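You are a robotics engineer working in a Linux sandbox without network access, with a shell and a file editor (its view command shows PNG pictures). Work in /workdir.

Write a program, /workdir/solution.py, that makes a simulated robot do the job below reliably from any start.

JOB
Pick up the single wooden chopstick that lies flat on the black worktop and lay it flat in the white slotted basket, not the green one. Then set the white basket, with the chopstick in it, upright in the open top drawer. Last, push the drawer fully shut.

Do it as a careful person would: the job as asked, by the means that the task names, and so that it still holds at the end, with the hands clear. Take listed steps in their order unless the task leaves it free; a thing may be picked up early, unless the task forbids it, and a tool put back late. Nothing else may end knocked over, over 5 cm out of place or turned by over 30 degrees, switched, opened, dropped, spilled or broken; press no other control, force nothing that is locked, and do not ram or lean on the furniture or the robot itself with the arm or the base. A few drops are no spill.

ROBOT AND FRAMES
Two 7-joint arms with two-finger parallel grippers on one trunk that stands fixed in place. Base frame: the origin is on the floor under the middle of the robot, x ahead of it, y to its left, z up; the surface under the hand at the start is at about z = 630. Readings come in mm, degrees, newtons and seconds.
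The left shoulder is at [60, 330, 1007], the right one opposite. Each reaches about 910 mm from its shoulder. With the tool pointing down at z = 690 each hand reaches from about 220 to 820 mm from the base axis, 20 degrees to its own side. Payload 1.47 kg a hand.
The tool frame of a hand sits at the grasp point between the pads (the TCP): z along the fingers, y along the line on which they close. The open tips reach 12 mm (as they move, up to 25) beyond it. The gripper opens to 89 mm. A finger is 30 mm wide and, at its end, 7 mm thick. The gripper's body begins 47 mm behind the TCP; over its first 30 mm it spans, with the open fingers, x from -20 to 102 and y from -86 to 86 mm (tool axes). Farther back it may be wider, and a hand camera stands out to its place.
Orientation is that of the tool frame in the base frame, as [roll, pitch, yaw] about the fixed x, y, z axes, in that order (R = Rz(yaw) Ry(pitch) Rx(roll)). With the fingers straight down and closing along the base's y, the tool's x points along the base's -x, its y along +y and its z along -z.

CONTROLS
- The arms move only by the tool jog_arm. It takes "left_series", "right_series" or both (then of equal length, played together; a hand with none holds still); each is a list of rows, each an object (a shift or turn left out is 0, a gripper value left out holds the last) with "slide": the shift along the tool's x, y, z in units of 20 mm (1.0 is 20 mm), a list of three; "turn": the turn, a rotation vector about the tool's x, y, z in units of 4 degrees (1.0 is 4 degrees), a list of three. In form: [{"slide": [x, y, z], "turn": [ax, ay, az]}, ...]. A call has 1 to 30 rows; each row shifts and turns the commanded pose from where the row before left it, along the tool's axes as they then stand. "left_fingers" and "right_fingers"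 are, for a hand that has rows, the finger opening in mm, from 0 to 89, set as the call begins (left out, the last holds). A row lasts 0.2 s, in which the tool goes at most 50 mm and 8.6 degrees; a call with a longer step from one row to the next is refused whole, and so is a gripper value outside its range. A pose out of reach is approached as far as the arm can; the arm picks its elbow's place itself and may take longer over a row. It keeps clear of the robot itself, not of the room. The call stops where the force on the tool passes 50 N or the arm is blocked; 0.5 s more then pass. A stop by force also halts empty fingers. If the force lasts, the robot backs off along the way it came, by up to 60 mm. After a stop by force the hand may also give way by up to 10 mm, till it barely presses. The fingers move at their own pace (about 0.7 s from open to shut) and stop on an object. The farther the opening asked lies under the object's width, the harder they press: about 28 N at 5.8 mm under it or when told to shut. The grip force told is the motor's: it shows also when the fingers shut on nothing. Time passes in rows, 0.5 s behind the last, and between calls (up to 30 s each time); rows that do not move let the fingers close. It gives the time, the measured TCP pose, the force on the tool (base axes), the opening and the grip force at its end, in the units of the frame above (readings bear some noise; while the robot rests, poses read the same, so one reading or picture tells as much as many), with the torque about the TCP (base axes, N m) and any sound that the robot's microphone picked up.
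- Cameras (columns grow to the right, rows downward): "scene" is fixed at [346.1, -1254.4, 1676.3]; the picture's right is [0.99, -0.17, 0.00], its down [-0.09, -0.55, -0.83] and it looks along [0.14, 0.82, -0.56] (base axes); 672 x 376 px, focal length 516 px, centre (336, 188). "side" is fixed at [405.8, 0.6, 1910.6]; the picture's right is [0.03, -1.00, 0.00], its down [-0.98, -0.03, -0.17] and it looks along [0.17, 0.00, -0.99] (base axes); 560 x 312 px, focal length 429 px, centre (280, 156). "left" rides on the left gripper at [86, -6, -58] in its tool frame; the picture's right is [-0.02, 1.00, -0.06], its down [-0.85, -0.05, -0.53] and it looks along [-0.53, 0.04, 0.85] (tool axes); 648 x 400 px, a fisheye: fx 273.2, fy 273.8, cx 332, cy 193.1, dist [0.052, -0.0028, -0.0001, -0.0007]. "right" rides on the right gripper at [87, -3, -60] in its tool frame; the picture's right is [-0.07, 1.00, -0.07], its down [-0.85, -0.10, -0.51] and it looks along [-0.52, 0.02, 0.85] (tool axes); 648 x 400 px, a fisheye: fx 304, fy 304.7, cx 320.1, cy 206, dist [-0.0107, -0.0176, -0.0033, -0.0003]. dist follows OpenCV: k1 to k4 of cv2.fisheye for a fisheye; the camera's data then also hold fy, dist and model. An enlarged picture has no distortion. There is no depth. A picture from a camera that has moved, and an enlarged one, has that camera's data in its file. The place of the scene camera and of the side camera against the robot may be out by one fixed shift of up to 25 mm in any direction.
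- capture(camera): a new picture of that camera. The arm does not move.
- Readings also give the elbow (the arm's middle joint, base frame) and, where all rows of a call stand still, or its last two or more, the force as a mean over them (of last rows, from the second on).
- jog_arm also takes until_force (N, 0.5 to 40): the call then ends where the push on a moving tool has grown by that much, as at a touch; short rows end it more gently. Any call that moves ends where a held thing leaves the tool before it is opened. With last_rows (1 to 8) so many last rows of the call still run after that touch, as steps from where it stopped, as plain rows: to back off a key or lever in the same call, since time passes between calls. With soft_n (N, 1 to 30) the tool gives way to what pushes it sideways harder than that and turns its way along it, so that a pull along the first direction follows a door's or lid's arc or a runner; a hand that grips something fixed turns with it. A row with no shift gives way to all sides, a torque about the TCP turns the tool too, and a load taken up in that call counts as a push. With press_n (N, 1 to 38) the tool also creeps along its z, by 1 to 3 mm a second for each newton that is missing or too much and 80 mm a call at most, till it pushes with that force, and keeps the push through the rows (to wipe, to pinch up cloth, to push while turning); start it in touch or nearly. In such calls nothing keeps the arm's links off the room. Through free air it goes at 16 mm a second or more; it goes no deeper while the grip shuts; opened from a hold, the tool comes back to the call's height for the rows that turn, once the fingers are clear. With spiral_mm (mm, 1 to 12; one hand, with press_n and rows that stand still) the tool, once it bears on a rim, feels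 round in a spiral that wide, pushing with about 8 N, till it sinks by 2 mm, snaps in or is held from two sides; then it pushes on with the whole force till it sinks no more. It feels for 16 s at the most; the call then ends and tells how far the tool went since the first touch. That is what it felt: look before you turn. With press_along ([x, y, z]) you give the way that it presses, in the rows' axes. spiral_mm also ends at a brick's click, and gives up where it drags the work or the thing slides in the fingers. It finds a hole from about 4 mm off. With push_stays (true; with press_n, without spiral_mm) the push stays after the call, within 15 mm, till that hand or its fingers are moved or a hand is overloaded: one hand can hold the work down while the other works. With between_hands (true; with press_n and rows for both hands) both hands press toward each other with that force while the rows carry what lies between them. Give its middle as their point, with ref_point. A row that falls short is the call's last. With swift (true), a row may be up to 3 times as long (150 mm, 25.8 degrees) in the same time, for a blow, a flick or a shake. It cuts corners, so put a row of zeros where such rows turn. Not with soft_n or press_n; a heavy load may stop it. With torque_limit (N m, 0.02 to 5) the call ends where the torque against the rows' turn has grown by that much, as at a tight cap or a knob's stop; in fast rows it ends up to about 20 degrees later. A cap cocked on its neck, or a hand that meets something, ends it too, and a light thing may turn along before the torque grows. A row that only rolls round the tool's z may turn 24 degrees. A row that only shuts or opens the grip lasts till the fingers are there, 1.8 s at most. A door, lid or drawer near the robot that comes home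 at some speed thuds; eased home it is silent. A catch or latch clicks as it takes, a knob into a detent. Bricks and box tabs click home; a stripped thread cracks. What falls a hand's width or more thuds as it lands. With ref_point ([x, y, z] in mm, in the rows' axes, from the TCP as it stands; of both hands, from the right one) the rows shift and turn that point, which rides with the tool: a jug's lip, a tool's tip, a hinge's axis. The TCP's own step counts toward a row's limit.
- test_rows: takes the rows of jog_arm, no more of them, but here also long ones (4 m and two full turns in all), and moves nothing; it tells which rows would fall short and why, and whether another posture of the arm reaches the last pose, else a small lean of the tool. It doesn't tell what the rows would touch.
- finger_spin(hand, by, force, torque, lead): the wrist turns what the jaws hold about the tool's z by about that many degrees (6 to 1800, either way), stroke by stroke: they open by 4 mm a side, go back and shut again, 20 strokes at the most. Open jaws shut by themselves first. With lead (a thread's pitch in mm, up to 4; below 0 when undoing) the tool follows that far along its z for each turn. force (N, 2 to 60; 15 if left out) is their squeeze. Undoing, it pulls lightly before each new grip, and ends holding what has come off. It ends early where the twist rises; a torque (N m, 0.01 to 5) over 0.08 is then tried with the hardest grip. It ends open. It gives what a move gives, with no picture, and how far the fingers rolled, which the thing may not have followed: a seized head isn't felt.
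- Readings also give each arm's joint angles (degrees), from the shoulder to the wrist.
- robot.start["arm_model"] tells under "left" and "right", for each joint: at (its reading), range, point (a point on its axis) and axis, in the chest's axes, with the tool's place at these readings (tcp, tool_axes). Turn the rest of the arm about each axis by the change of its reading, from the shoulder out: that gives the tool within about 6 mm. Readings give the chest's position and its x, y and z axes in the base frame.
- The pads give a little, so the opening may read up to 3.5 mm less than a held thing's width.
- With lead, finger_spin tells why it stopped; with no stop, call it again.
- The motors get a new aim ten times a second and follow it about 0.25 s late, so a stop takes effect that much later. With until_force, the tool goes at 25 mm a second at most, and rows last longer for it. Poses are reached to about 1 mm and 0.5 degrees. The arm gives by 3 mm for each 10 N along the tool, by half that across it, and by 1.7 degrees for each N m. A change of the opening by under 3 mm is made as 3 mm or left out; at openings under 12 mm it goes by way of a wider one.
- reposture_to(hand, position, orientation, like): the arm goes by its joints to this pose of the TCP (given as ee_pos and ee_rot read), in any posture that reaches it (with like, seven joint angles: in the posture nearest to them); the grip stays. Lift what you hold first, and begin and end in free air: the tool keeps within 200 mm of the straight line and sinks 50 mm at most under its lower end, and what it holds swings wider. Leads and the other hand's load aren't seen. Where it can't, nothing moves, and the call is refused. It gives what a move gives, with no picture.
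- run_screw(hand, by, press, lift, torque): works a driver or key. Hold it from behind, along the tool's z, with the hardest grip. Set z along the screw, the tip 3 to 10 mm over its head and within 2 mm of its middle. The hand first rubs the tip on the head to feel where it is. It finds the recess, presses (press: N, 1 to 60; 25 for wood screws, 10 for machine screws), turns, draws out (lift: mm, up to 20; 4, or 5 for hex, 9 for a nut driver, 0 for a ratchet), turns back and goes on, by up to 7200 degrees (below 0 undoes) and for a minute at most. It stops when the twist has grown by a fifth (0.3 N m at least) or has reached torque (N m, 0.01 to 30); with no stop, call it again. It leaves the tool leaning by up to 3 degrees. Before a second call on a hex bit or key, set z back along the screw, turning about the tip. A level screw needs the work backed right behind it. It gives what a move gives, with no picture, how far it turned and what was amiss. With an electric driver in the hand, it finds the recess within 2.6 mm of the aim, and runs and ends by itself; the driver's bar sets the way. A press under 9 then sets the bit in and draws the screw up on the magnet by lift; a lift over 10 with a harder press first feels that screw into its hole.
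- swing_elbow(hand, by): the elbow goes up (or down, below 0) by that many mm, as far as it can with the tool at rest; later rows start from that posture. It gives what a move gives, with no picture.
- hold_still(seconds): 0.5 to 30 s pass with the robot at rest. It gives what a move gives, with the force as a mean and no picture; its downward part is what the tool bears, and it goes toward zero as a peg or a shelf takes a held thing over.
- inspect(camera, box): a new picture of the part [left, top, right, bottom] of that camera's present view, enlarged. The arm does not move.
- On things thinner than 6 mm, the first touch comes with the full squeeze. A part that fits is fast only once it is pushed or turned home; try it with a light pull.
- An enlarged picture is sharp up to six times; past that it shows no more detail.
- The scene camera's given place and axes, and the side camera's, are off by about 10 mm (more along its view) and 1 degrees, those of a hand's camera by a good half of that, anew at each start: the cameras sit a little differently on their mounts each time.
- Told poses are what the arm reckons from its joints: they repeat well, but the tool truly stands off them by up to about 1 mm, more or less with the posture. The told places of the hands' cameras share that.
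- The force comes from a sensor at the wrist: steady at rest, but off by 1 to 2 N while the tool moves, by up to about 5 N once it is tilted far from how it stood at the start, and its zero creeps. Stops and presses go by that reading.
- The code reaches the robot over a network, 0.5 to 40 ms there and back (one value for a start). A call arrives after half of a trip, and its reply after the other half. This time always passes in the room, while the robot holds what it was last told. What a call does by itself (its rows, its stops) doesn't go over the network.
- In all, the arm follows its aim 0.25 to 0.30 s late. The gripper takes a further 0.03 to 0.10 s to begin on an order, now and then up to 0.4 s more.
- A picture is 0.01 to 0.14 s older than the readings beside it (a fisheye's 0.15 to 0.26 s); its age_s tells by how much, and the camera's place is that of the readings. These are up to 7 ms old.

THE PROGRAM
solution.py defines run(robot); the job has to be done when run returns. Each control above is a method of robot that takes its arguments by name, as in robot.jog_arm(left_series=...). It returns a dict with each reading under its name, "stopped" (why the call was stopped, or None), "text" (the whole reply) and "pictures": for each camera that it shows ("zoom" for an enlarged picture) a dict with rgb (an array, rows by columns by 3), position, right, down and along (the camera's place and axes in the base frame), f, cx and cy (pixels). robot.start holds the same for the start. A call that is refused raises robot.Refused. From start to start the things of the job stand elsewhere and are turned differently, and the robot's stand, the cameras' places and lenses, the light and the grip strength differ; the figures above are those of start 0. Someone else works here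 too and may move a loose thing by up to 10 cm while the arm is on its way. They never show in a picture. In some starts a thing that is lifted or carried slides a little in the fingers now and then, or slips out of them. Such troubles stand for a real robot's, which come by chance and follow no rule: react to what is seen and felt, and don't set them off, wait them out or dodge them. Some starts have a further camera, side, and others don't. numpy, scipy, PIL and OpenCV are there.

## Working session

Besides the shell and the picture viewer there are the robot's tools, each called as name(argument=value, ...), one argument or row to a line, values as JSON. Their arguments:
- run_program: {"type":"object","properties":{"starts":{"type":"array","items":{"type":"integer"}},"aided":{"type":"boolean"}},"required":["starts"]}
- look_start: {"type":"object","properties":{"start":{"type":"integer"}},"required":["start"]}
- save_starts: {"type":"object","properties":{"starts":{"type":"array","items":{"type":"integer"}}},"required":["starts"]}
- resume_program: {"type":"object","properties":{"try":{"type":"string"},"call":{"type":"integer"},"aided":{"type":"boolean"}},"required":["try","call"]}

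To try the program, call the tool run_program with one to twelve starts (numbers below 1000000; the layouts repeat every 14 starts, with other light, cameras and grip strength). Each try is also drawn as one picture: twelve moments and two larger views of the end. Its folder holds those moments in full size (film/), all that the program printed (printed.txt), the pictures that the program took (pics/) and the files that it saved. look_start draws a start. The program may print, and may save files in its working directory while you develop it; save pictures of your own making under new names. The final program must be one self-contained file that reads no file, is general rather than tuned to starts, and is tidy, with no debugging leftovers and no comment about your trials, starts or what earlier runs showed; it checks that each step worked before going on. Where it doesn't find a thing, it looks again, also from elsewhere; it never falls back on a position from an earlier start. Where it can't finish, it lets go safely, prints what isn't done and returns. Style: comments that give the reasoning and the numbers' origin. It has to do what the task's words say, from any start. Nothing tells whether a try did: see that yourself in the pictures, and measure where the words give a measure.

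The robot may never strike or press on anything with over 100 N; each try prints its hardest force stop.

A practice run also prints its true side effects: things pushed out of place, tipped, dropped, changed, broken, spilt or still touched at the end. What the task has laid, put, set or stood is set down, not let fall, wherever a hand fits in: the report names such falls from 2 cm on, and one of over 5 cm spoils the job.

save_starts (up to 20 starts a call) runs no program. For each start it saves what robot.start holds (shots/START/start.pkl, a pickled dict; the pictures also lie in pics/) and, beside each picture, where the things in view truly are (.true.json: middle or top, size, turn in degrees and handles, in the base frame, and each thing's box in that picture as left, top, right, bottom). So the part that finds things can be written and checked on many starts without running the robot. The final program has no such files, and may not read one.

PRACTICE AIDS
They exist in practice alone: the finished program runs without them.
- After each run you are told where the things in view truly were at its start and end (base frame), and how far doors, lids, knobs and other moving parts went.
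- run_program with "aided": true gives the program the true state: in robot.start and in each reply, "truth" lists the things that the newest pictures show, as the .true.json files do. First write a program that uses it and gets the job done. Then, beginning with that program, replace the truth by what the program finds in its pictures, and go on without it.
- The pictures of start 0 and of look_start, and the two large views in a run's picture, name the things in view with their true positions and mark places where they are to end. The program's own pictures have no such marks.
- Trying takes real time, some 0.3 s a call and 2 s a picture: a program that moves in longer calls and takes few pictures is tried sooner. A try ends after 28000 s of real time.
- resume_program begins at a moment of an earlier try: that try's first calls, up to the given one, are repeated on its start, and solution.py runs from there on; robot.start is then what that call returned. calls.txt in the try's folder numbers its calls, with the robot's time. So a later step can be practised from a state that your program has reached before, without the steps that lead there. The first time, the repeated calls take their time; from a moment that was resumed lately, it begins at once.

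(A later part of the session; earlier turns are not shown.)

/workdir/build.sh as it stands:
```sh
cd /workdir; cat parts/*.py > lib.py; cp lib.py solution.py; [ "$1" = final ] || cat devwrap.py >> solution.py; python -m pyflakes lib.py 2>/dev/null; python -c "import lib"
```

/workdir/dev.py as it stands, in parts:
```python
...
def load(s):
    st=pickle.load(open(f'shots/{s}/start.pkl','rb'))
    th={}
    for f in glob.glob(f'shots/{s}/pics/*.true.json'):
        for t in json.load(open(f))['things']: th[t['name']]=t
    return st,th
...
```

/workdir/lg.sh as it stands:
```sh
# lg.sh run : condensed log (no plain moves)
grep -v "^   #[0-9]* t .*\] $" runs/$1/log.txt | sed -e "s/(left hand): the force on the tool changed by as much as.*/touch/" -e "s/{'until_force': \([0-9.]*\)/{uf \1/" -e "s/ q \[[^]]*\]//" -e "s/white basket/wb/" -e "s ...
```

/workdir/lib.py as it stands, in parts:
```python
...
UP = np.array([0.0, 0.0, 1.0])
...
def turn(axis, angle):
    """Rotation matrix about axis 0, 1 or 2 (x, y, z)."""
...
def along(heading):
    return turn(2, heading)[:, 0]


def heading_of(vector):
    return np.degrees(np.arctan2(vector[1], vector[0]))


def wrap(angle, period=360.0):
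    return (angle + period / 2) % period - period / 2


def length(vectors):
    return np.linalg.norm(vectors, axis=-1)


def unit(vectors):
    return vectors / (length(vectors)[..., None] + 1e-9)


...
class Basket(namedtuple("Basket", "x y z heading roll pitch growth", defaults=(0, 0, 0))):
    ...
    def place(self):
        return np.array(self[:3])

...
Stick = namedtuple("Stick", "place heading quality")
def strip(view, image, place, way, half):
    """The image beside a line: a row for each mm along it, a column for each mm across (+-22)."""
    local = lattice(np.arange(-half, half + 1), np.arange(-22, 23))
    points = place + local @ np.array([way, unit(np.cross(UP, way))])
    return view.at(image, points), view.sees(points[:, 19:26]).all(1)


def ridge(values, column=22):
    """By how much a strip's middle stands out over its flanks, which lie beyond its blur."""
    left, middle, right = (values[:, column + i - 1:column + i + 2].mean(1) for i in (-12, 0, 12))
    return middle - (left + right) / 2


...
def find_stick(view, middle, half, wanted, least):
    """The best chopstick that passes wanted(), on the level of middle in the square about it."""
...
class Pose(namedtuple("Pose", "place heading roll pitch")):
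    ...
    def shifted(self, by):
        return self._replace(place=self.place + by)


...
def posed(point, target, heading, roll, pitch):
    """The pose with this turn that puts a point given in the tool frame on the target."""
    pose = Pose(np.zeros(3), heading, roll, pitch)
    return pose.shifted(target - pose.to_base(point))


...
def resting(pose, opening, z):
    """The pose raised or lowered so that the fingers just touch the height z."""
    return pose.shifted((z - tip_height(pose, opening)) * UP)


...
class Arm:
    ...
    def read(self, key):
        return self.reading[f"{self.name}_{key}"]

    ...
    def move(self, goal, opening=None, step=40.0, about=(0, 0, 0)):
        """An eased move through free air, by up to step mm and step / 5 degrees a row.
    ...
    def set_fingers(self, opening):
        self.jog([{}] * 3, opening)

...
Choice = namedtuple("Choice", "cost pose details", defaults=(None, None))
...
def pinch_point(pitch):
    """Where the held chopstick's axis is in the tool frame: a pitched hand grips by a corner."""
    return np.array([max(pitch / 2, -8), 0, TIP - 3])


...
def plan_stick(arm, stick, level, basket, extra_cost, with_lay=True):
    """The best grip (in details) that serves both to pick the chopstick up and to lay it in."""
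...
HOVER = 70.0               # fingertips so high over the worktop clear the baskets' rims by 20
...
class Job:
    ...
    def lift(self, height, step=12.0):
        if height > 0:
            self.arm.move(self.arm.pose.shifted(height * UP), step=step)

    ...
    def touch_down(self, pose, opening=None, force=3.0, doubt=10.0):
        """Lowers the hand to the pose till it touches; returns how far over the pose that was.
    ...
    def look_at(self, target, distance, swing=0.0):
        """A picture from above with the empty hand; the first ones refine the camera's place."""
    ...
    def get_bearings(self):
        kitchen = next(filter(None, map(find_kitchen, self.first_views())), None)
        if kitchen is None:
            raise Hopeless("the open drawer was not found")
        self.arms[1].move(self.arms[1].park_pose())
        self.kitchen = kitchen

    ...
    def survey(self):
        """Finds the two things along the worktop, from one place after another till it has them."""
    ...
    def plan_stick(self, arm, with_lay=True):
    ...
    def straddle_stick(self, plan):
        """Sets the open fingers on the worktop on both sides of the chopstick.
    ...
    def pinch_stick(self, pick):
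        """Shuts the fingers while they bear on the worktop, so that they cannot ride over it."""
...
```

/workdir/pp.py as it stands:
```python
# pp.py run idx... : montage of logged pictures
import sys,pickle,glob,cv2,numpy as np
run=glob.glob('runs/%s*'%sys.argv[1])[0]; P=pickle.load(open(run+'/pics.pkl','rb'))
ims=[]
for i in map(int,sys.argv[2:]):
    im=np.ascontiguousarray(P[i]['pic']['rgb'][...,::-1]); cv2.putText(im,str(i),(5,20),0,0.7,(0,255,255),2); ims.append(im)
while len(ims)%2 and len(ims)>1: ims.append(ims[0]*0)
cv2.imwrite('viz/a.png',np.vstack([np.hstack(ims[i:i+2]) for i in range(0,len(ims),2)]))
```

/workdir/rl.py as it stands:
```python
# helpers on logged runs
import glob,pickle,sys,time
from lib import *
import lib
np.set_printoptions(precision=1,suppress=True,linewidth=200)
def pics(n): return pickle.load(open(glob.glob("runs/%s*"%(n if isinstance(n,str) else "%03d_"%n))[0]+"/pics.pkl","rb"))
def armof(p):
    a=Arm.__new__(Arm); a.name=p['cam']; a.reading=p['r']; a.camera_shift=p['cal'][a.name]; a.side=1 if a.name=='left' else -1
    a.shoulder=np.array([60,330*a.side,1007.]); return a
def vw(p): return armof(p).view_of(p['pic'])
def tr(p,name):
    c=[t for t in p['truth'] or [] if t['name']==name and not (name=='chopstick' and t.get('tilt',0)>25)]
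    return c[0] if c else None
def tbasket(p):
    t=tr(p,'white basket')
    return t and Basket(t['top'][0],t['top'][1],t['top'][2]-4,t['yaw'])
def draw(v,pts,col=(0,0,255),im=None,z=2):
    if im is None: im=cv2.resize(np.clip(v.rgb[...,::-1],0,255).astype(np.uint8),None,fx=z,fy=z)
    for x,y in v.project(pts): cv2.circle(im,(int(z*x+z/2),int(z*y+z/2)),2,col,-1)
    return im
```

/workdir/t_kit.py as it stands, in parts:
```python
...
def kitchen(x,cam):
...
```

run_program(
  starts=[12,26,14,15,16,17,18,19],
  aided=true,
)

```text
start 12: the program ran to its end; ended at 359 s after 166 calls; force stops 0; side effects: none; picture: runs/022_start12/film.png
truly, at the start (base frame, mm): chopstick middle [850.0, 308.0, 855.0], turned 81.0 degrees; white basket top [768.0, 29.0, 855.0], turned 66.0 degrees; slotted basket middle [765.0, 31.0, 875.0], turned 66.0 degrees; top drawer inside top [603.0, -305.0, 631.0], turned -90.0 degrees; top drawer middle [593.0, -305.0, 665.0], slid to 261.6 (shut 0.0, open 420.0)
truly, at the end (base frame, mm): chopstick middle [814.0, -226.0, 638.0], turned -91.0 degrees; slotted basket middle [795.0, -225.0, 655.0], turned 89.0 degrees; top drawer middle [854.0, -307.0, 665.0], slid to -0.0 (shut 0.0, open 420.0)
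truly, parts that move: top drawer slides from 0 (shut) to 420 (open) mm: 261.6 at the start, 0 to 261.6 on the way, -0 at the end; kitchen scale tare button slides from 0 (shut) to 2 (open) mm: -0 at the start, -0 to -0 on the way, -0 at the end; middle drawer slides from 0 (shut) to 420 (open) mm: 0 at the start, 0 to 0 on the way, 0 at the end
Trouble: the left arm was stopped: stopped in row 11 (left hand): the held thing left the tool; the commanded pose is now the measured one.
Trouble: the left arm was stopped: stopped in row 11 (left hand): the held thing left the tool; the commanded pose is now the measured one.
Trouble: the left arm was stopped: stopped in row 7 (left hand): the held thing left the tool; the commanded pose is now the measured one.
Trouble: the left arm was stopped: stopped in row 10 (left hand): the held thing left the tool; the commanded pose is now the measured one.
Done: the chopstick is in the white basket, and that is in the shut drawer.

start 26: the program ran to its end; ended at 201 s after 85 calls; force stops 0; side effects: none; picture: runs/022_start26/film.png
truly, at the start (base frame, mm): chopstick middle [850.0, 308.0, 855.0], turned 81.0 degrees; white basket top [768.0, 29.0, 855.0], turned 66.0 degrees; slotted basket middle [765.0, 31.0, 875.0], turned 66.0 degrees; top drawer inside top [603.0, -305.0, 631.0], turned -90.0 degrees; top drawer middle [593.0, -305.0, 665.0], slid to 261.6 (shut 0.0, open 420.0)
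truly, at the end (base frame, mm): chopstick middle [814.0, -226.0, 638.0], turned 88.0 degrees; slotted basket middle [797.0, -226.0, 655.0], turned 89.0 degrees; top drawer middle [854.0, -307.0, 665.0], slid to -0.0 (shut 0.0, open 420.0)
truly, parts that move: top drawer slides from 0 (shut) to 420 (open) mm: 261.6 at the start, 0 to 261.6 on the way, -0 at the end; kitchen scale tare button slides from 0 (shut) to 2 (open) mm: -0 at the start, -0 to -0 on the way, -0 at the end
Done: the chopstick is in the white basket, and that is in the shut drawer.

start 14: the program ran to its end; ended at 170 s after 75 calls; force stops 0; side effects: none; picture: runs/022_start14/film.png
truly, at the start (base frame, mm): chopstick middle [784.0, 301.0, 853.0], turned -28.0 degrees; white basket top [702.0, 18.0, 853.0], turned -99.0 degrees; slotted basket middle [706.0, 18.0, 874.0], turned -99.0 degrees; top drawer inside top [558.0, -400.0, 630.0], turned -96.0 degrees; top drawer middle [548.0, -399.0, 663.0], slid to 280.0 (shut 0.0, open 420.0)
truly, at the end (base frame, mm): chopstick middle [782.0, -344.0, 637.0], turned -97.0 degrees; slotted basket middle [786.0, -342.0, 653.0], turned -96.0 degrees; top drawer middle [826.0, -426.0, 663.0], slid to -0.0 (shut 0.0, open 420.0)
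truly, parts that move: top drawer slides from 0 (shut) to 420 (open) mm: 280 at the start, -0 to 280 on the way, -0 at the end; kitchen scale tare button slides from 0 (shut) to 2 (open) mm: -0 at the start, -0 to -0 on the way, -0 at the end; crockery cupboard door turns from 0 (shut) to 92 (open) degrees: 0 at the start, 0 to 0 on the way, 0 at the end; middle drawer slides from 0 (shut) to 420 (open) mm: 0 at the start, 0 to 0 on the way, 0 at the end
Done: the chopstick is in the white basket, and that is in the shut drawer.

start 15: the program ran to its end; ended at 175 s after 76 calls; force stops 0; side effects: none; picture: runs/022_start15/film.png
truly, at the start (base frame, mm): chopstick middle [803.0, 350.0, 845.0], turned 89.0 degrees; white basket top [731.0, 93.0, 845.0], turned -171.0 degrees; slotted basket middle [732.0, 89.0, 865.0], turned -171.0 degrees; top drawer inside top [586.0, -288.0, 621.0], turned -92.0 degrees; top drawer middle [575.0, -288.0, 655.0], slid to 280.0 (shut 0.0, open 420.0)
truly, at the end (base frame, mm): chopstick middle [808.0, -296.0, 629.0], turned 91.0 degrees; slotted basket middle [804.0, -296.0, 645.0], turned 88.0 degrees; top drawer middle [855.0, -297.0, 655.0], slid to -0.0 (shut 0.0, open 420.0)
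truly, parts that move: top drawer slides from 0 (shut) to 420 (open) mm: 280 at the start, 0 to 280 on the way, -0 at the end; kitchen scale tare button slides from 0 (shut) to 2 (open) mm: -0 at the start, -0 to -0 on the way, -0 at the end
Done: the chopstick is in the white basket, and that is in the shut drawer.

start 16: the program ran to its end; ended at 193 s after 84 calls; force stops 0; side effects: none; picture: runs/022_start16/film.png
truly, at the start (base frame, mm): chopstick middle [170.0, 944.0, 844.0], turned -67.0 degrees; white basket top [379.0, 684.0, 845.0], turned 108.0 degrees; slotted basket middle [376.0, 683.0, 865.0], turned 108.0 degrees; top drawer inside top [657.0, 256.0, 621.0], turned -40.0 degrees; top drawer middle [650.0, 248.0, 655.0], slid to 280.0 (shut 0.0, open 420.0); kitchen scale tare button middle [228.0, 966.0, 860.0], slid to -0.0 (shut 0.0, open 2.0); kitchen scale middle [306.0, 1032.0, 850.0], turned -82.0 degrees
truly, at the end (base frame, mm): chopstick middle [804.0, 419.0, 628.0], turned 141.0 degrees; slotted basket middle [806.0, 424.0, 645.0], turned -41.0 degrees; top drawer middle [830.0, 462.0, 655.0], slid to -0.0 (shut 0.0, open 420.0)
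truly, parts that move: top drawer slides from 0 (shut) to 420 (open) mm: 280 at the start, 0 to 280 on the way, -0 at the end; kitchen scale tare button slides from 0 (shut) to 2 (open) mm: -0 at the start, -0 to -0 on the way, -0 at the end; middle drawer slides from 0 (shut) to 420 (open) mm: 0 at the start, 0 to 0 on the way, 0 at the end
Done: the chopstick is in the white basket, and that is in the shut drawer.

start 17: the program ran to its end; ended at 173 s after 73 calls; force stops 0; side effects: none; picture: runs/022_start17/film.png
truly, at the start (base frame, mm): chopstick middle [773.0, 308.0, 848.0], turned 27.0 degrees; white basket top [711.0, -12.0, 849.0], turned 65.0 degrees; slotted basket middle [708.0, -10.0, 869.0], turned 65.0 degrees; top drawer inside top [518.0, -257.0, 625.0], turned -93.0 degrees; top drawer middle [507.0, -256.0, 659.0], slid to 307.2 (shut 0.0, open 420.0)
truly, at the end (base frame, mm): chopstick middle [768.0, -275.0, 632.0], turned -95.0 degrees; slotted basket middle [766.0, -272.0, 649.0], turned 88.0 degrees; top drawer middle [814.0, -270.0, 659.0], slid to -0.0 (shut 0.0, open 420.0)
truly, parts that move: top drawer slides from 0 (shut) to 420 (open) mm: 307.2 at the start, 0 to 307.2 on the way, -0 at the end; kitchen scale tare button slides from 0 (shut) to 2 (open) mm: -0 at the start, -0 to -0 on the way, -0 at the end; crockery cupboard door turns from 0 (shut) to 92 (open) degrees: 0 at the start, 0 to 0 on the way, 0 at the end
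Done: the chopstick is in the white basket, and that is in the shut drawer.

start 18: the program ran to its end; ended at 179 s after 81 calls; force stops 0; side effects: none; picture: runs/022_start18/film.png
truly, at the start (base frame, mm): chopstick middle [417.0, 789.0, 843.0], turned -82.0 degrees; white basket top [678.0, 386.0, 844.0], turned -74.0 degrees; slotted basket middle [682.0, 387.0, 864.0], turned -74.0 degrees; top drawer inside top [695.0, 144.0, 620.0], turned -51.0 degrees; top drawer middle [687.0, 138.0, 654.0], slid to 294.7 (shut 0.0, open 420.0)
truly, at the end (base frame, mm): chopstick middle [900.0, 311.0, 627.0], turned -52.0 degrees; slotted basket middle [894.0, 305.0, 644.0], turned -51.0 degrees; top drawer middle [915.0, 324.0, 654.0], slid to -0.0 (shut 0.0, open 420.0)
truly, parts that move: top drawer slides from 0 (shut) to 420 (open) mm: 294.7 at the start, 0 to 294.7 on the way, -0 at the end; kitchen scale tare button slides from 0 (shut) to 2 (open) mm: -0 at the start, -0 to -0 on the way, -0 at the end; middle drawer slides from 0 (shut) to 420 (open) mm: 0 at the start, 0 to 0 on the way, 0 at the end
Done: the chopstick is in the white basket, and that is in the shut drawer.

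start 19: the program ran to its end; ended at 167 s after 73 calls; force stops 0; side effects: none; picture: runs/022_start19/film.png
truly, at the start (base frame, mm): chopstick middle [547.0, 713.0, 849.0], turned -27.0 degrees; white basket top [518.0, 544.0, 849.0], turned -64.0 degrees; slotted basket middle [521.0, 545.0, 869.0], turned -64.0 degrees; top drawer inside top [625.0, 219.0, 625.0], turned -45.0 degrees; top drawer middle [618.0, 211.0, 659.0], slid to 304.4 (shut 0.0, open 420.0)
truly, at the end (base frame, mm): chopstick middle [776.0, 366.0, 633.0], turned -46.0 degrees; slotted basket middle [775.0, 364.0, 649.0], turned -45.0 degrees; top drawer middle [833.0, 426.0, 659.0], slid to -0.0 (shut 0.0, open 420.0)
truly, parts that move: top drawer slides from 0 (shut) to 420 (open) mm: 304.4 at the start, 0 to 304.4 on the way, -0 at the end; kitchen scale tare button slides from 0 (shut) to 2 (open) mm: -0 at the start, -0 to -0 on the way, -0 at the end
Done: the chopstick is in the white basket, and that is in the shut drawer.
```

```bash
cd /workdir && sh lg.sh 022_start12 220 | head -90; sh lg.sh 022_start26 | head -30
```

```text
camera_shift -> [-3.   3.5 -2.5]
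camera_shift -> [-6.5  4.2  4.2]
find_kitchen -> Kitchen(598.7,-303.0,847.1,-0.50,261.5)
basket_is_stowed -> False
   #5 PIC 0 (chopstick,[850. 308. 855.],81.0,(850.0,859.0)) (wb,[768.  29. 855.],66.0,) tilt (0,0)
camera_shift -> [-3.   3.5 -2.2]
find_white_basket -> B(765.6,28.6,847.6,65.8,,1.78) q 0.85
find_stick -> Stick([850.2 309.3 850.6],81.8,1.01)
best_arm -> Choice(inf,None,None)
best_arm -> Choice(42.2,Pose([856.5 247.8 876. ],-8.2,0,-35),-60)
   #9 t 32.4 l 30 {uf 3.0} [855.7 247.8 881.2] F [ 0.  -0.2  0. ] o 30.0 {'stopped': 'row 25 touch
touch_down -> 5.2
nudge_stick -> None
   #15 PIC 1 (wb,[768.  29. 855.],66.0,) tilt (0,0)
camera_shift -> [-3.   3.5 -2.2]
find_white_basket -> B(765.7,28.6,847.6,65.8,,1.73) q 0.85
find_stick -> Stick([838.1 312.6 850.6],55.7,1.03)
best_arm -> Choice(11.3,Pose([789.2 249.1 875.3],55.7,-12,0),StickGrip(0,1,-80))
   #18 PIC 2 (wb,[768.  29. 855.],66.0,) tilt (0,0)
find_stick -> Stick([836.1 307.1 850.6],53.1,0.58)
hover_over_stick -> (StickGrip(0,1,-80),Choice(2.92,Pose([784.4 245.9 875.3],53.1,-12,0),22.0))
   #21 t 61.9 l 30 {uf 3.0, 'left_fingers': 22.0} [784.1 246.  880.1] F [-0.6 -0.1  0.3] o 22.4 {'stopped': 'row 24 touch
touch_down -> 4.8
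   #25 PIC 3 (wb,[768.  29. 855.],66.0,) tilt (0,0)
find_stick -> Stick([836.3 308.3 855.4],53.3,0.56)
hover_over_stick -> (StickGrip(0,1,-80),Choice(2.99,Pose([784.8 246.8 880.1],53.3,-12,0),22.0))
   #28 t 75.0 l 21 {uf 3.0, 'left_fingers': 22.0} [784.8 246.7 879.9] F [0.  0.  0.4] o 21.6 {'stopped': 'row 15 touch
touch_down -> -0.20
   #31 t 78.9 l 11 {uf 3.0} [784.8 247.2 879.6] F [-0.2  0.1 -0.1] o 16.0 {'stopped': 'row 5 touch
touch_down -> 0.29
pinch_stick -> None 851.7 6.9
   #34 t 83.9 l 11  [784.8 246.8 945.8] F [-0.3 -0.4 -0.6] o 0.00 {'stopped': 'row 11 (left hand): the held thing left the tool; the commanded '}
go_on FAILED the left arm was stopped: stopped in row 11 (left hand): the held thing left the tool; the commanded pose is now the measured one
basket_is_stowed -> False
   #39 PIC 4 (wb,[768.  29. 855.],66.0,) tilt (0,0)
find_white_basket -> B(765.4,30.2,851.9,65.8,,0.70) q 0.85
find_stick -> Stick([838.8 296.8 855.2],54.6,0.99)
best_arm -> Choice(13.1,Pose([788.7 234.3 879.9],54.6,-12,0),StickGrip(0,1,-80))
   #42 PIC 5 (wb,[740. -37. 855.],66.0,) tilt (0,0)
find_stick -> Stick([839.2 294.5 855.2],53.0,0.58)
hover_over_stick -> (StickGrip(0,1,-80),Choice(3.2,Pose([787.4 233.4 879.9],53.0,-12,0),22.0))
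   #45 t 108.0 l 30 {uf 3.0, 'left_fingers': 22.0} [787.8 233.4 880.1] F [-0.2  0.1  0.7] o 21.6 {'stopped': 'row 29 touch
touch_down -> 0.20
   #48 t 111.9 l 11 {uf 3.0} [787.8 233.7 879.5] F [-0.3 -0.2  0.9] o 15.5 {'stopped': 'row 5 touch
touch_down -> -0.00
pinch_stick -> None 851.9 6.9
   #51 t 116.5 l 11  [787.4 233.1 947.2] F [-0.4 -0.2 -0.5] o 0.00 {'stopped': 'row 11 (left hand): the held thing left the tool; the commanded '}
go_on FAILED the left arm was stopped: stopped in row 11 (left hand): the held thing left the tool; the commanded pose is now the measured one
basket_is_stowed -> False
   #56 PIC 6 (wb,[740. -37. 855.],66.0,) tilt (0,0)
find_white_basket -> B(737.4,-36.6,852.1,65.8,,0.64) q 0.85
find_stick -> Stick([852.7 275.1 855.4],58.8,0.90)
best_arm -> Choice(12.6,Pose([807.9 210.  882.3],58.8,-12,-10),StickGrip(-10,1,-80))
   #59 PIC 7 (wb,[740. -37. 855.],66.0,) tilt (0,0)
find_stick -> Stick([852.9 272.6 855.4],56.7,0.65)
hover_over_stick -> (StickGrip(-10,1,-80),Choice(3.4,Pose([805.7 209.2 882.3],56.7,-12,-10),22.0))
   #62 t 140.0 l 30 {uf 3.0, 'left_fingers': 22.0} [805.9 208.4 882. ] F [-0.4 -0.4  0.7] o 21.6 {'stopped': 'row 27 touch
touch_down -> -0.28
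   #65 t 144.3 l 11 {uf 3.0} [805.3 207.6 881.6] F [-0.4 -0.1  0.8] o 15.5 {'stopped': 'row 5 touch
touch_down -> 0.21
pinch_stick -> None 851.6 6.9
   #68 t 148.2 l 11  [805.  207.2 926.1] F [-0.3 -0.3 -0.5] o 0.00 {'stopped': 'row 7 (left hand): the held thing left the tool; the commanded p'}
go_on FAILED the left arm was stopped: stopped in row 7 (left hand): the held thing left the tool; the commanded pose is now the measured one
basket_is_stowed -> False
   #73 PIC 8 (wb,[740. -37. 855.],66.0,) tilt (0,0)
find_white_basket -> B(737.3,-36.7,851.8,65.8,,0.73) q 0.85
find_stick -> Stick([854.7 270.9 855.1],61.1,0.93)
best_arm -> Choice(14.5,Pose([812.5 204.1 882. ],61.1,-12,-10),StickGrip(-10,1,-80))
   #76 PIC 9 (wb,[740. -37. 855.],66.0,) tilt (0,0)
find_stick -> Stick([854.9 268.5 855.1],59.4,0.65)
hover_over_stick -> (StickGrip(-10,1,-80),Choice(3.9,Pose([810.8 202.9 882. ],59.4,-12,-10),22.0))
   #79 t 172.6 l 30 {uf 3.0, 'left_fingers': 22.0} [810.5 202.2 882.1] F [-0.6 -0.2  0.9] o 21.6 {'stopped': 'row 29 touch
touch_down -> 0.10
   #82 t 176.6 l 11 {uf 3.0} [810.6 202.2 881.8] F [-0.6 -0.1  0.7] o 15.5 {'stopped': 'row 5 touch
touch_down -> 0.34
pinch_stick -> None 851.7 6.9
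   #87 PIC 10 (wb,[740. -37. 855.],66.0,) tilt (0,0)
held_offset -> -85.0
   #91 PIC 11 (wb,[ 672. -100.  855.],74.0,) tilt (0,0)
held_offset -> -130.0
find_white_basket -> None
see_basket -> False B(737.3,-36.7,851.7,65.8,,0.73) q 0.25
   #94 PIC 12 (wb,[ 671. -100.  855.],74.0,) tilt (0,0)
held_offset -> None
find_white_basket -> B(672.4,-99.9,852.1,74.0,,1.18) q 0.72
see_basket -> True B(672.4,-99.9,851.7,74.0,,1.18) q 0.73
   #96 t 211.6 l 29  [755.4 150.9 999.5] F [-0.2 -0.4 -0.3] o 0.00 {'stopped': 'row 10 (left hand): the held thing left the tool; the commanded ', 'heard': 'thud'}
go_on FAILED the left arm was stopped: stopped in row 10 (left hand): the held thing left the tool; the commanded pose is now the measured one
basket_is_stowed -> False
   #100 PIC 13 (wb,[ 671. -100.  855.],74.0,) tilt (0,0)
camera_shift -> [11.2  2.2 -7.2]
camera_shift -> [-1.5  2.8  7. ]
find_kitchen -> Kitchen(602.2,-305.8,850.4,-0.46,262.1)
basket_is_stowed -> False
   #5 PIC 0 (chopstick,[850. 308. 855.],81.0,(850.0,859.0)) (wb,[768.  29. 855.],66.0,) tilt (0,0)
camera_shift -> [11.2  2.5 -6.5]
find_white_basket -> B(768.7,32.2,850.5,66.3,,0.71) q 0.83
find_stick -> Stick([847.6 312.7 853.9],81.2,1.02)
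best_arm -> Choice(inf,None,None)
best_arm -> Choice(42.0,Pose([853.2 251.2 879.2],-8.8,0,-35),-60)
   #9 t 32.7 l 30 {uf 3.0} [852.4 251.1 879.7] F [ 1.4  0.2 -0.2] o 29.6 {'stopped': 'row 28 touch
touch_down -> 0.47
nudge_stick -> None
   #15 PIC 1 (chopstick,[822. 313. 855.],71.0,(849.0,860.0)) (wb,[768.  29. 855.],66.0,) tilt (0,0)
camera_shift -> [11.2  2.5 -6.5]
find_white_basket -> B(768.8,32.2,850.5,66.3,,0.66) q 0.86
find_stick -> Stick([822.  316.3 853.9],72.0,1.02)
best_arm -> Choice(11.7,Pose([792.9 241.6 878.6],72.0,-12,0),StickGrip(0,1,-80))
   #18 PIC 2 (chopstick,[822. 313. 855.],71.0,(849.0,860.0)) (wb,[768.  29. 855.],66.0,) tilt (0,0)
find_stick -> Stick([820.  311.  853.9],71.3,0.76)
hover_over_stick -> (StickGrip(0,1,-80),Choice(3.00,Pose([790.  236.7 878.6],71.3,-12,0),22.0))
   #21 t 64.4 l 30 {uf 3.0, 'left_fingers': 22.0} [789.8 236.  878.8] F [0.5 0.  0.5] o 21.8 {'stopped': 'row 29 touch
touch_down -> 0.23
   #24 t 69.0 l 10 {uf 3.0} [790.  236.3 878.1] F [ 0.6 -0.3  0.9] o 15.9 {'stopped': 'row 5 touch
touch_down -> -0.10
pinch_stick -> None 850.6 6.7
   #29 PIC 3 (chopstick,[821. 314. 924.],71.0,(920.0,929.0)) (wb,[768.  29. 855.],66.0,) tilt (0,0)
held_offset -> -81.0
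   #32 PIC 4 (chopstick,[761.  39. 929.],66.0,(924.0,934.0)) (wb,[768.  29. 855.],66.0,) tilt (0,0)
held_offset -> -81.5
```

```bash
cd /workdir && python pp.py 022_start12 9 10 11 12 13 14; sh lg.sh 022_start12 220 | sed -n 90,125p;  grep -n "#4[01] \|#3[5-8] \|#8[5-9] \|#9[0-6] " runs/022_start12/log.txt | cut -c1-150
```

```text
   #100 PIC 13 (wb,[ 671. -100.  855.],74.0,) tilt (0,0)
find_white_basket -> B(669.2,-98.8,851.9,74.0,,0.73) q 0.85
find_stick -> Stick([787.1  72.5 855.2],-22.1,1.03)
best_arm -> Choice(4.8,Pose([712.9 102.5 880.4],-22.1,0,-20),StickGrip(-20,1,-80))
   #103 PIC 14 (wb,[ 671. -100.  855.],74.0,) tilt (0,0)
find_stick -> Stick([786.4  71.9 855.2],-22.0,0.76)
hover_over_stick -> (StickGrip(-20,1,-80),Choice(0.00,Pose([712.2 101.9 880.4],-22.0,0,-20),22.0))
   #106 t 230.4 l 30 {uf 3.0, 'left_fingers': 22.0} [712.5 101.3 881. ] F [-0.5  0.1 -0.2] o 22.4 {'stopped': 'row 29 touch
touch_down -> 0.65
pinch_stick -> None 852.4 6.9
   #111 PIC 15 (wb,[ 671. -100.  855.],74.0,) tilt (0,0)
held_offset -> -80.0
   #114 PIC 16 (wb,[ 671. -100.  855.],74.0,) tilt (0,0)
held_offset -> -80.0
see_basket -> True B(671.6,-100.1,852.4,74.0,,0.38) q 0.85
   #118 t 252.3 l 21 {uf 5.0} [691.  -22.4 884.3] F [ 0.  -0.2  0.1] o 6.9 {'stopped': 'row 18 touch
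touch_down -> -1.40
   #120 PIC 17 (wb,[671. -99. 855.],74.0,) tilt (0,0)
held_offset -> -80.0
   #127 PIC 18 (wb,[671. -99. 855.],74.0,) tilt (0,0)
see_basket -> True B(670.4,-99.3,852.4,74.0,,0.33) q 0.86
find_stick -> Stick([ 671.5 -100.1  859.4],-106.0,0.96)
stick_is_in -> True
   #130 PIC 19 (wb,[671. -99. 855.],74.0,) tilt (0)
find_kitchen -> Kitchen(600.3,-303.2,848.6,-0.56,263.3)
measure_drawer -> None Kitchen(598.7,-303.9,852.4,-0.59,260.7)
best_arm -> Choice(2.98,Pose([626.2 -65.7 895.2],254.0,8.3,0),BasketGrip(90,1,-20,0))
   #133 PIC 20 (wb,[671. -99. 855.],74.0,) tilt (0,0)
see_basket -> True B(671.4,-99.1,852.4,73.8,,0.66) q 0.86
hover_over_basket -> (BasketGrip(90,1,-20,0),Pose([627.2 -65.3 895.2],253.8,8.3,0))
   #139 PIC 21 (wb,[ 669. -100.  885.],74.0,) tilt (0,0)
see_held_basket ->  exp B(671.2,-99.7,881.9,73.8,0.10,0.20,0.66) got B(669.5,-99.5,881.5,73.9,0.10,-0.36,0.66) q 0.75
   #143 PIC 22 (wb,[ 530. -224.  886.],89.0,) tilt (0)
see_held_basket ->  exp B(530.0,-223.0,882.6,89.2,0.20,-0.16,0.66) got B(530.6,-223.1,881.6,89.2,0.20,-0.20,0.66) q 0.68
   #148 PIC 23 (wb,[ 530. -223.  667.],89.0,) tilt (1)
see_held_basket ->  exp B(530.6,-223.1,662.8,89.2,0.10,0.00,0.66) got B(529.7,-223.4,664.4,89.1,0.10,0.34,0.66) q 0.69
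53:   #35 t 85.3 l 3 {'left_fingers': 16.0} [784.9 246.9 946.1] F [-0.1 -0.1 -0.5] o 16.0 q [ -8  54  29  48 -18  72  65] 
56:   #36 t 87.3 l 7  [ 771.6  247.4 1009.5] F [ 0.  -0.1 -0.3] o 16.0 q [ -6  51  28  41 -17  81  65] 
57:   #37 t 91.1 l 16 {'left_fingers': 89.0} [ 708.1  186.2 1155.8] F [ 0.2  0.2 -0.8] o 88.8 q [-22  20  44  77 -18  58  10] 
62:   #40 t 97.5 l 16 {'left_fingers': 89.0} [789.6 235.3 950.4] F [-0.5 -0.2 -0.3] o 88.8 q [ -5  55  26  43 -16  74  67] 
124:   #85 t 181.6 l 11  [806.4 202.5 950.6] F [-0.6  0.3 -0.7] o 6.9 q [  5  56  16  41 -20  70  77] 
125:   #87 PIC 10 (white basket,[740. -37. 855.],66.0,) tilt (0,0)
127:   #88 t 188.8 l 29  [720.5 155.7 953.2] F [-0.3 -0.2 -0.4] o 6.9 q [ -8  41  36  70 -25  66  -1] 
128:   #89 t 195.2 l 29  [756.8  46.5 954. ] F [-0.2 -0.4 -0.3] o 6.9 q [  2  61  48  40 -32  73 -86] 
129:   #91 PIC 11 (white basket,[ 672. -100.  855.],74.0,) tilt (0,0)
133:   #92 t 201.1 l 18  [ 713.2   60.3 1074.4] F [-0.1  0.  -0.2] o 6.9 q [  0  50  49  41 -27  83 -85] 
134:   #94 PIC 12 (white basket,[ 671. -100.  855.],74.0,) tilt (0,0)
138:   #95 t 209.2 l 29  [ 746.5  136.3 1013.6] F [-0.3 -0.5 -0.3] o 6.9 q [  3  51  34  41 -27  83  -3] 
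139:   #96 t 211.6 l 29  [755.4 150.9 999.5] F [-0.2 -0.4 -0.3] o 0.00 q [  3  52  31  40 -25  82  14] {'stopped': 'row 10 (left hand): the held thing
```

View /workdir/viz/a.png

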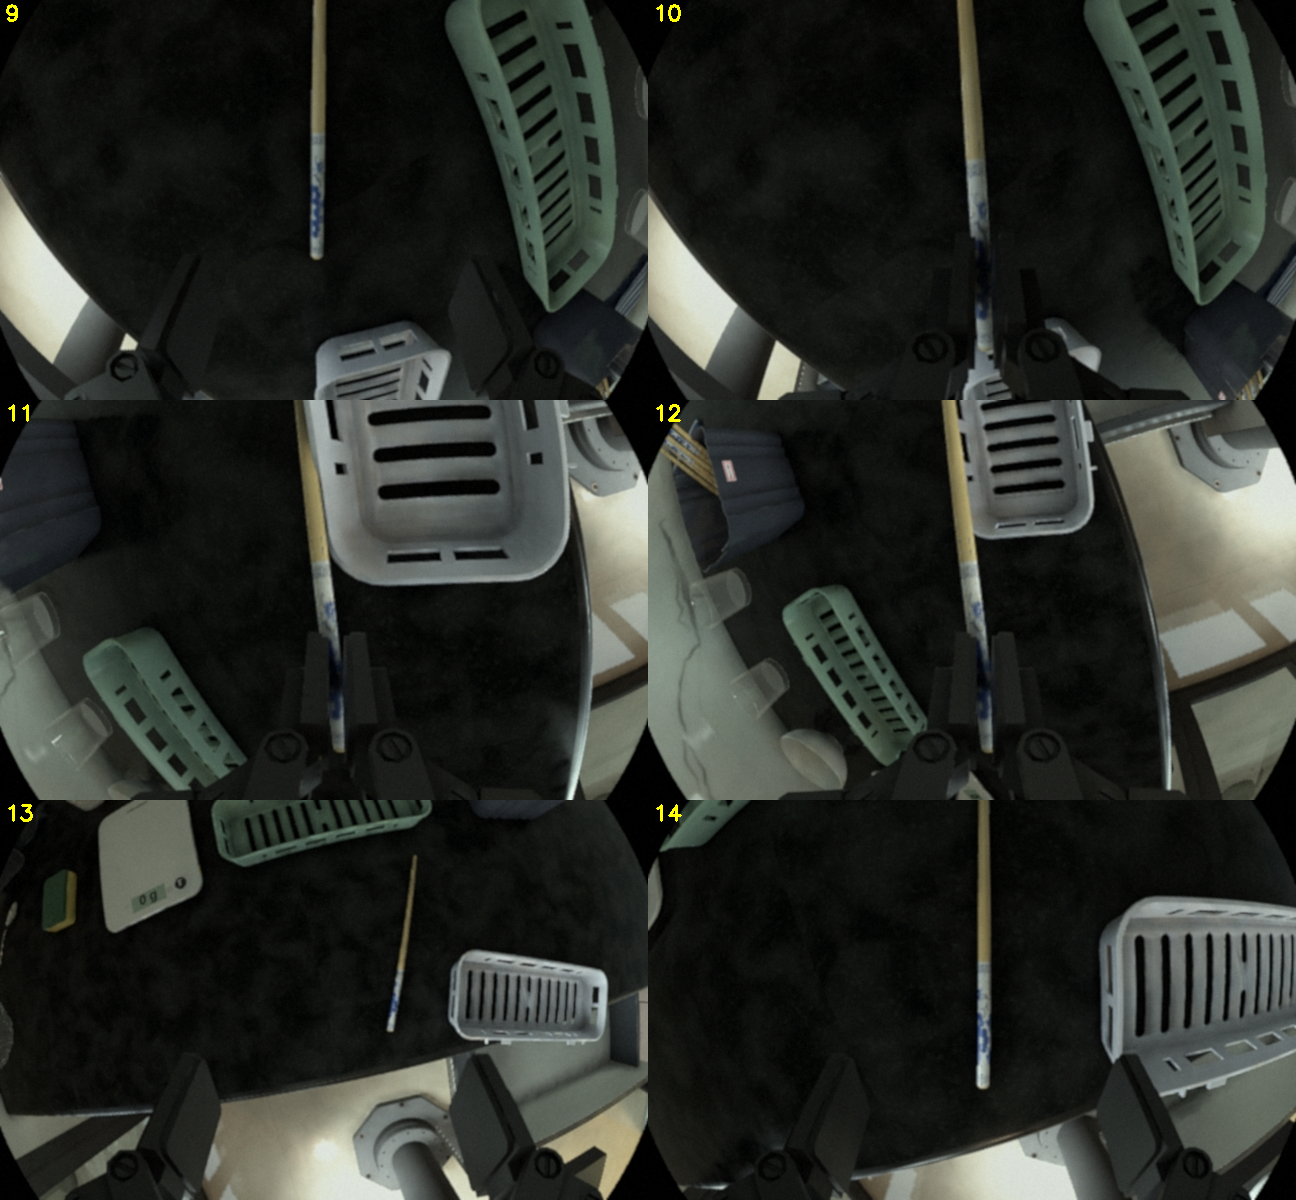

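```bash
cd /workdir && cat > exp6.py <<'E'

def run(robot):
    L=open('log.txt','w'); np.set_printoptions(precision=1,suppress=True)
    job=Job(robot); job.get_bearings(); job.survey(); arm=job.arm
    def tru():
        r=robot.capture(camera='left'); c=[t for t in r['truth'] if t['name']=='chopstick' and length(np.array(t['centre'][:2])-arm.pose.place[:2])<260]
        return c[0] if c else None
    plan=job.plan_stick(arm); job.straddle_stick(plan); job.lift(HOVER); z=job.kitchen.z
    for roll,pitch,off in CASES:
        arm.set_fingers(60); t=tru()
        if t is None: job.look_at(job.stick.place,300); t=tru()
        S=Stick(np.array([*t['centre'][:2],z+3.5]),job.stick.heading+wrap(t['yaw']-job.stick.heading,180),1)
        hd=S.heading+180
        pose=resting(posed(pinch_point(pitch),S.place+off*along(S.heading),hd,roll,pitch),22,z)
        arm.move(pose.shifted(30*UP),22); job.touch_down(pose,22,doubt=4)
        res=[]
        try:
            job.pinch_stick(Choice(0,pose,22)); res.append(arm.read('opening'))
            job.lift(30); p=arm.pose; t=tru(); res.append(t and t['foot_top_z'])
            arm.move(p._replace(heading=p.heading+15).shifted([-30,-30,0]),step=25); arm.move(p,step=25); t=tru(); res.append(t and t['foot_top_z'])
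        except Failed as e: res.append(str(e)[-80:-40])
        if arm.holds: job.touch_down(pose,doubt=3); job.lift(1.5)
        arm.set_fingers(16); job.lift(max(pose.place[2]+50-arm.pose.place[2],0),25)
        print(roll,pitch,off,res,file=L,flush=True)
CASES=[(r,p,o) for o in(-80,0,50) for p in(0,-20) for r in(0,6,-6,9,-9,12)]
E
cat lib.py exp6.py > solution.py
```

```text
(no output)
```

run_program(
  starts=[4,9],
  aided=true,
)

```text
start 4: the program ran to its end; ended at 965 s after 779 calls; force stops 0; side effects: none; picture: runs/023_start4/film.png
truly, at the start (base frame, mm): chopstick middle [417.0, 789.0, 843.0], turned -82.0 degrees; white basket top [678.0, 387.0, 844.0], turned -74.0 degrees; slotted basket middle [681.0, 388.0, 864.0], turned -74.0 degrees; top drawer inside top [695.0, 145.0, 620.0], turned -51.0 degrees; top drawer middle [687.0, 138.0, 654.0], slid to 294.7 (shut 0.0, open 420.0)
truly, at the end (base frame, mm): chopstick middle [444.0, 791.0, 843.0], turned -90.0 degrees; white basket top [678.0, 387.0, 844.0], turned -74.0 degrees; slotted basket middle [681.0, 388.0, 864.0], turned -74.0 degrees; top drawer inside top [695.0, 145.0, 620.0], turned -51.0 degrees; top drawer middle [687.0, 138.0, 654.0], slid to 294.7 (shut 0.0, open 420.0); kitchen scale tare button middle [522.0, 949.0, 859.0], slid to -0.0 (shut 0.0, open 2.0); slotted basket middle [732.0, 752.0, 864.0], turned -48.0 degrees; kitchen scale middle [563.0, 1042.0, 849.0], turned -56.0 degrees; sponge middle [345.0, 1108.0, 856.0]
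truly, parts that move: top drawer slides from 0 (shut) to 420 (open) mm: 294.7 at the start, 294.7 to 294.7 on the way, 294.7 at the end; kitchen scale tare button slides from 0 (shut) to 2 (open) mm: -0 at the start, -0 to -0 on the way, -0 at the end

start 9: the program crashed; ended at 758 s after 611 calls; force stops 0; side effects: none; picture: runs/023_start9/film.png
truly, at the start (base frame, mm): chopstick middle [360.0, 797.0, 846.0], turned -121.0 degrees; white basket top [531.0, 570.0, 847.0], turned -25.0 degrees; slotted basket middle [532.0, 573.0, 867.0], turned -25.0 degrees; top drawer inside top [653.0, 147.0, 623.0], turned -52.0 degrees; top drawer middle [644.0, 140.0, 657.0], slid to 304.0 (shut 0.0, open 420.0)
truly, at the end (base frame, mm): chopstick middle [338.0, 800.0, 846.0], turned -115.0 degrees; white basket top [531.0, 570.0, 847.0], turned -25.0 degrees; slotted basket middle [532.0, 573.0, 867.0], turned -25.0 degrees; top drawer inside top [653.0, 147.0, 623.0], turned -52.0 degrees; top drawer middle [644.0, 140.0, 657.0], slid to 304.0 (shut 0.0, open 420.0); sponge middle [378.0, 1088.0, 859.0]; slotted basket middle [710.0, 759.0, 867.0], turned -49.0 degrees; kitchen scale middle [611.0, 1023.0, 852.0], turned -99.0 degrees
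truly, parts that move: top drawer slides from 0 (shut) to 420 (open) mm: 304 at the start, 304 to 304 on the way, 304 at the end; kitchen scale tare button slides from 0 (shut) to 2 (open) mm: -0 at the start, -0 to -0 on the way, -0 at the end
Traceback (most recent call last):
  File "solution.py", line 1682, in run
    if arm.holds: job.touch_down(pose,doubt=3); job.lift(1.5)
                  ~~~~~~~~~~~~~~^^^^^^^^^^^^^^
  File "solution.py", line 1181, in touch_down
    if goal.place[2] < arm.pose.place[2] and arm.feel(goal, force, step, opening):
                                             ~~~~~~~~^^^^^^^^^^^^^^^^^^^^^^^^^^^^
  File "solution.py", line 808, in feel
    return self.follow([goal._replace(place=place) for place in way], opening, force)
           ~~~~~~~~~~~^^^^^^^^^^^^^^^^^^^^^^^^^^^^^^^^^^^^^^^^^^^^^^^^^^^^^^^^^^^^^^^
  File "solution.py", line 780, in follow
    raise Failed(f"the {self.name} arm was stopped: {stopped}")
<run_path>.Failed: the left arm was stopped: stopped in row 3 (left hand): the held thing left the tool; the commanded pose is now the measured one
```

```bash
cd /workdir && paste runs/023_start4/log.txt runs/023_start9/log.txt | sed 's/\.0//g'
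```

```text
0 0 -80 [6.6, [868, 878], [868, 877]]	0 0 -80 [6.9, [871, 880], [871, 880]]
6 0 -80 [6.6, [869, 877], [869, 877]]	6 0 -80 [6.9, [872, 880], [870, 882]]
-6 0 -80 [6.6, [869, 878], [868, 878]]	-6 0 -80 [6.9, [872, 880], [871, 880]]
9 0 -80 [6.6, [869, 878], [868, 877]]	9 0 -80 [6.9, [872, 880], [872, 879]]
-9 0 -80 [6.6, [869, 878], [869, 879]]	-9 0 -80 [6.9, [872, 880], [872, 880]]
12 0 -80 [6.6, [869, 878], [868, 878]]	12 0 -80 [6.9, [872, 880], [871, 880]]
0 -20 -80 [6.6, [868, 877], [868, 878]]	0 -20 -80 [6.9, [870, 880], [869, 880]]
6 -20 -80 [6.6, [869, 878], [868, 877]]	6 -20 -80 [6.9, [872, 881], [871, 881]]
-6 -20 -80 [6.6, [869, 878], [869, 878]]	-6 -20 -80 [6.9, [871, 881], [871, 880]]
9 -20 -80 [6.6, [869, 878], [869, 878]]	9 -20 -80 [6.9, [872, 881], [871, 881]]
-9 -20 -80 [6.6, [869, 878], [869, 878]]	-9 -20 -80 [6.9, [871, 881], [871, 882]]
12 -20 -80 [6.6, [869, 877], [868, 877]]	12 -20 -80 [6.9, [871, 881], [871, 881]]
0 0 0 [6.6, [868, 878], [867, 877]]	0 0 0 [6.3, [870, 881], [871, 882]]
6 0 0 [6.6, [868, 878], [868, 878]]	6 0 0 [6.9, [871, 882], [871, 882]]
-6 0 0 [6.6, [868, 878], [867, 879]]	-6 0 0 [6.9, [870, 882], [869, 881]]
9 0 0 [6.6, [868, 879], [869, 879]]	9 0 0 [6.9, [869, 881], [868, 881]]
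-9 0 0 [6.6, [868, 879], [868, 878]]	-9 0 0 [6.9, [870, 881], [871, 881]]
12 0 0 [6.2, [868, 879], [869, 879]]	12 0 0 [6.3, [870, 881], [870, 882]]
0 -20 0 [6.2, [867, 878], [867, 878]]	0 -20 0 [6.3, [870, 880], [869, 881]]
6 -20 0 [6.2, [868, 879], [869, 880]]	6 -20 0 [6.3, [871, 882], [871, 882]]
-6 -20 0 [6.2, [868, 879], [867, 880]]	-6 -20 0 [6.3, [870, 882], [870, 883]]
9 -20 0 [6.2, [868, 879], [867, 879]]	9 -20 0 [6.3, [871, 882], [871, 883]]
-9 -20 0 [6.2, [868, 880], [868, 880]]	-9 -20 0 [6.3, [870, 882], [870, 881]]
12 -20 0 [5.9, [868, 879], [867, 879]]	12 -20 0 [6, [871, 881], ' hand): the held thing left the tool; th']
0 0 50 [5.5, [868, 879], [867, 879]]	0 0 50 [5.7, [871, 881], [869, 881]]
6 0 50 [5.9, [868, 880], [867, 880]]	6 0 50 [5.7, [871, 880], [871, 880]]
-6 0 50 [5.9, [867, 879], [867, 879]]	-6 0 50 [5.7, [871, 881], [870, 883]]
9 0 50 [5.5, [867, 879], [868, 879]]	
-9 0 50 [5.5, [867, 879], [867, 879]]	
12 0 50 ['']	
0 -20 50 [5.5, [867, 879], [866, 878]]	
6 -20 50 [5.5, [868, 879], [868, 879]]	
-6 -20 50 [5.5, [867, 879], [867, 879]]	
9 -20 50 [5.1, [868, 880], [868, 879]]	
-9 -20 50 [5.1, [867, 879], [868, 879]]	
12 -20 50 ['']	
```

```bash
cd /workdir && sh build.sh; cat > t15.py <<'E'
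from rl import *
def centre2(view, image, place, way, half, thr):
    for _ in range(3):
        values, seen = strip(view, image, place, way, half)
        values = cv2.blur(values, (1, 9))
        columns = np.arange(13, 32)
        ridges = np.array([ridge(values, column) for column in columns]).T
        peak = ridges.max(1)
        weights = np.maximum(ridges - 0.5 * peak[:, None], 0)
        offsets = weights @ (columns - 22) / (weights.sum(1) + 1e-9)
        s, fit = np.arange(-half, half + 1), np.zeros(2)
        good = seen & (peak > thr)
        if good.sum() < 20: break
        for tolerance in (6, 3, 1.5, 1):
            misses = (offsets - np.polyval(fit, s))[good] / tolerance
            fit = np.polyfit(s[good], offsets[good], 1, w=1 / (1 + misses ** 2))
        beside = unit(np.cross(UP, way))
        place, way = place + fit[1] * beside, unit(way + fit[0] * beside)
    return place, way
for run in sorted(sum((glob.glob('runs/%s*'%a) for a in sys.argv[1:]),[])):
    P=pickle.load(open(run+'/pics.pkl','rb')); last=None
    for i,p in enumerate(P):
        t=tr(p,'chopstick'); b=tbasket(p)
        if not t or not b or p['r'][p['cam']+'_opening']<80 or length(np.array(t['centre'])-b.place)<60: continue
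        v=vw(p); c=np.array(t['centre']); s=find_stick(v,c-3.5*UP,240,lambda s:True,0.4)
        if not s: print(run,i,None); continue
        pl,w=centre2(v,v.log,s.place,along(s.heading),115,0.3)
        R=turn(2,t['yaw'])
        print(run[5:],i,int(length(v.place-c)),'q%.2f'%s.quality,((s.place-c)@R)[:2],'%.1f'%wrap(s.heading-t['yaw']),'|',((pl-c)@R)[1].round(1),'%.1f'%wrap(heading_of(w)-t['yaw']))
E
python t15.py 020 022 014
```

```text
014_start1 0 425 q0.99 [ 2.4 -3.8] -0.1 | -1.8 -0.5
014_start1 1 175 q0.98 [-1.  -1.3] -0.9 | -0.0 -0.6
014_start10 0 431 q1.02 [-0.5 -0.7] 0.3 | -1.6 0.3
014_start10 1 193 q1.04 [ 0.  -0.4] 0.6 | -0.8 -0.0
014_start11 0 527 q1.03 [ 2.3 -5.8] -1.3 | -5.6 -1.4
014_start11 1 178 q0.82 [-1.8 -1.2] -0.0 | -0.8 -0.6
014_start12 0 422 q1.02 [-0.   1.4] 1.2 | 2.7 0.2
runs/014_start12 1 None
runs/014_start12 2 None
014_start12 6 421 q1.02 [0.1 1.3] 0.7 | 2.3 0.2
014_start12 7 195 q0.99 [-3.   0.2] 0.5 | 1.3 0.2
014_start12 8 197 q1.02 [-3.8  0.4] 0.2 | 1.4 0.2
014_start13 0 448 q1.03 [-0.5 -0.7] 0.2 | -0.9 0.4
014_start13 1 170 q0.87 [0.5 0.5] -0.3 | -0.6 0.5
014_start5 0 411 q1.01 [2.  2.6] 0.5 | 2.6 0.6
014_start5 1 163 q0.88 [0.  0.5] 0.4 | -0.2 0.8
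014_start6 0 442 q1.02 [-2.9  1.2] 0.3 | 0.9 0.2
014_start6 1 199 q0.89 [ 0.1 -2.2] 0.1 | -2.2 0.2
014_start7 0 514 q0.80 [4.5 0.9] 2.2 | 1.3 0.2
014_start7 1 187 q0.82 [ 0.  -0.3] 0.5 | -0.1 0.1
014_start8 0 397 q0.96 [-4.9 -0.7] -0.5 | -1.2 -0.8
014_start8 1 192 q0.90 [-1.4  3.1] -1.8 | -0.3 -0.7
014_start8 2 196 q0.85 [-2.   0.2] 0.7 | -0.3 -0.6
020_start12 0 421 q1.03 [0.  1.4] 0.9 | 2.5 0.2
022_start12 0 423 q1.02 [0.1 0.8] 0.9 | 2.6 0.2
022_start14 0 476 q0.74 [84.  -1.6] 178.8 | -0.9 178.9
022_start14 1 225 q0.78 [-1.   0.6] 0.5 | 1.1 -0.8
022_start14 2 161 q0.66 [-2.5 -0.2] -0.0 | 0.2 -0.8
022_start15 0 431 q1.02 [ 2.5 -1.9] -0.5 | -0.8 -0.5
022_start15 1 184 q1.03 [-0.  -3.3] 0.3 | -0.4 -0.5
022_start16 0 516 q0.99 [-14.4   6.3] -0.7 | 4.8 -0.6
022_start16 1 173 q0.94 [0.1 1.2] -1.3 | 0.3 -0.6
022_start16 2 178 q0.98 [-0.4  0.8] -1.3 | 0.3 -0.7
022_start16 3 165 q0.98 [0.  0.5] -1.3 | 0.0 -0.7
022_start17 0 417 q1.03 [-1.  -1.4] 0.8 | -0.3 0.2
022_start17 1 156 q0.62 [-3.  -0.3] 1.8 | 1.1 0.5
022_start18 0 431 q1.03 [0.5 0.8] -0.3 | -1.8 0.4
022_start18 1 166 q0.98 [ 2.5 -0.4] 0.1 | -0.8 0.4
022_start18 2 166 q0.95 [ 2.5 -0.3] 0.0 | -0.9 0.4
022_start19 0 413 q1.03 [0.1 1.2] 1.2 | 1.8 0.8
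022_start19 1 164 q0.86 [ 0.  -0.4] 1.3 | -0.6 0.9
022_start26 0 445 q1.03 [4.1 3.7] 0.1 | 3.2 0.8
022_start26 1 442 q1.02 [2.5 0.5] 1.4 | 2.6 0.7
022_start26 2 164 q0.75 [-1.7  1.3] 0.2 | 1.9 0.6
```

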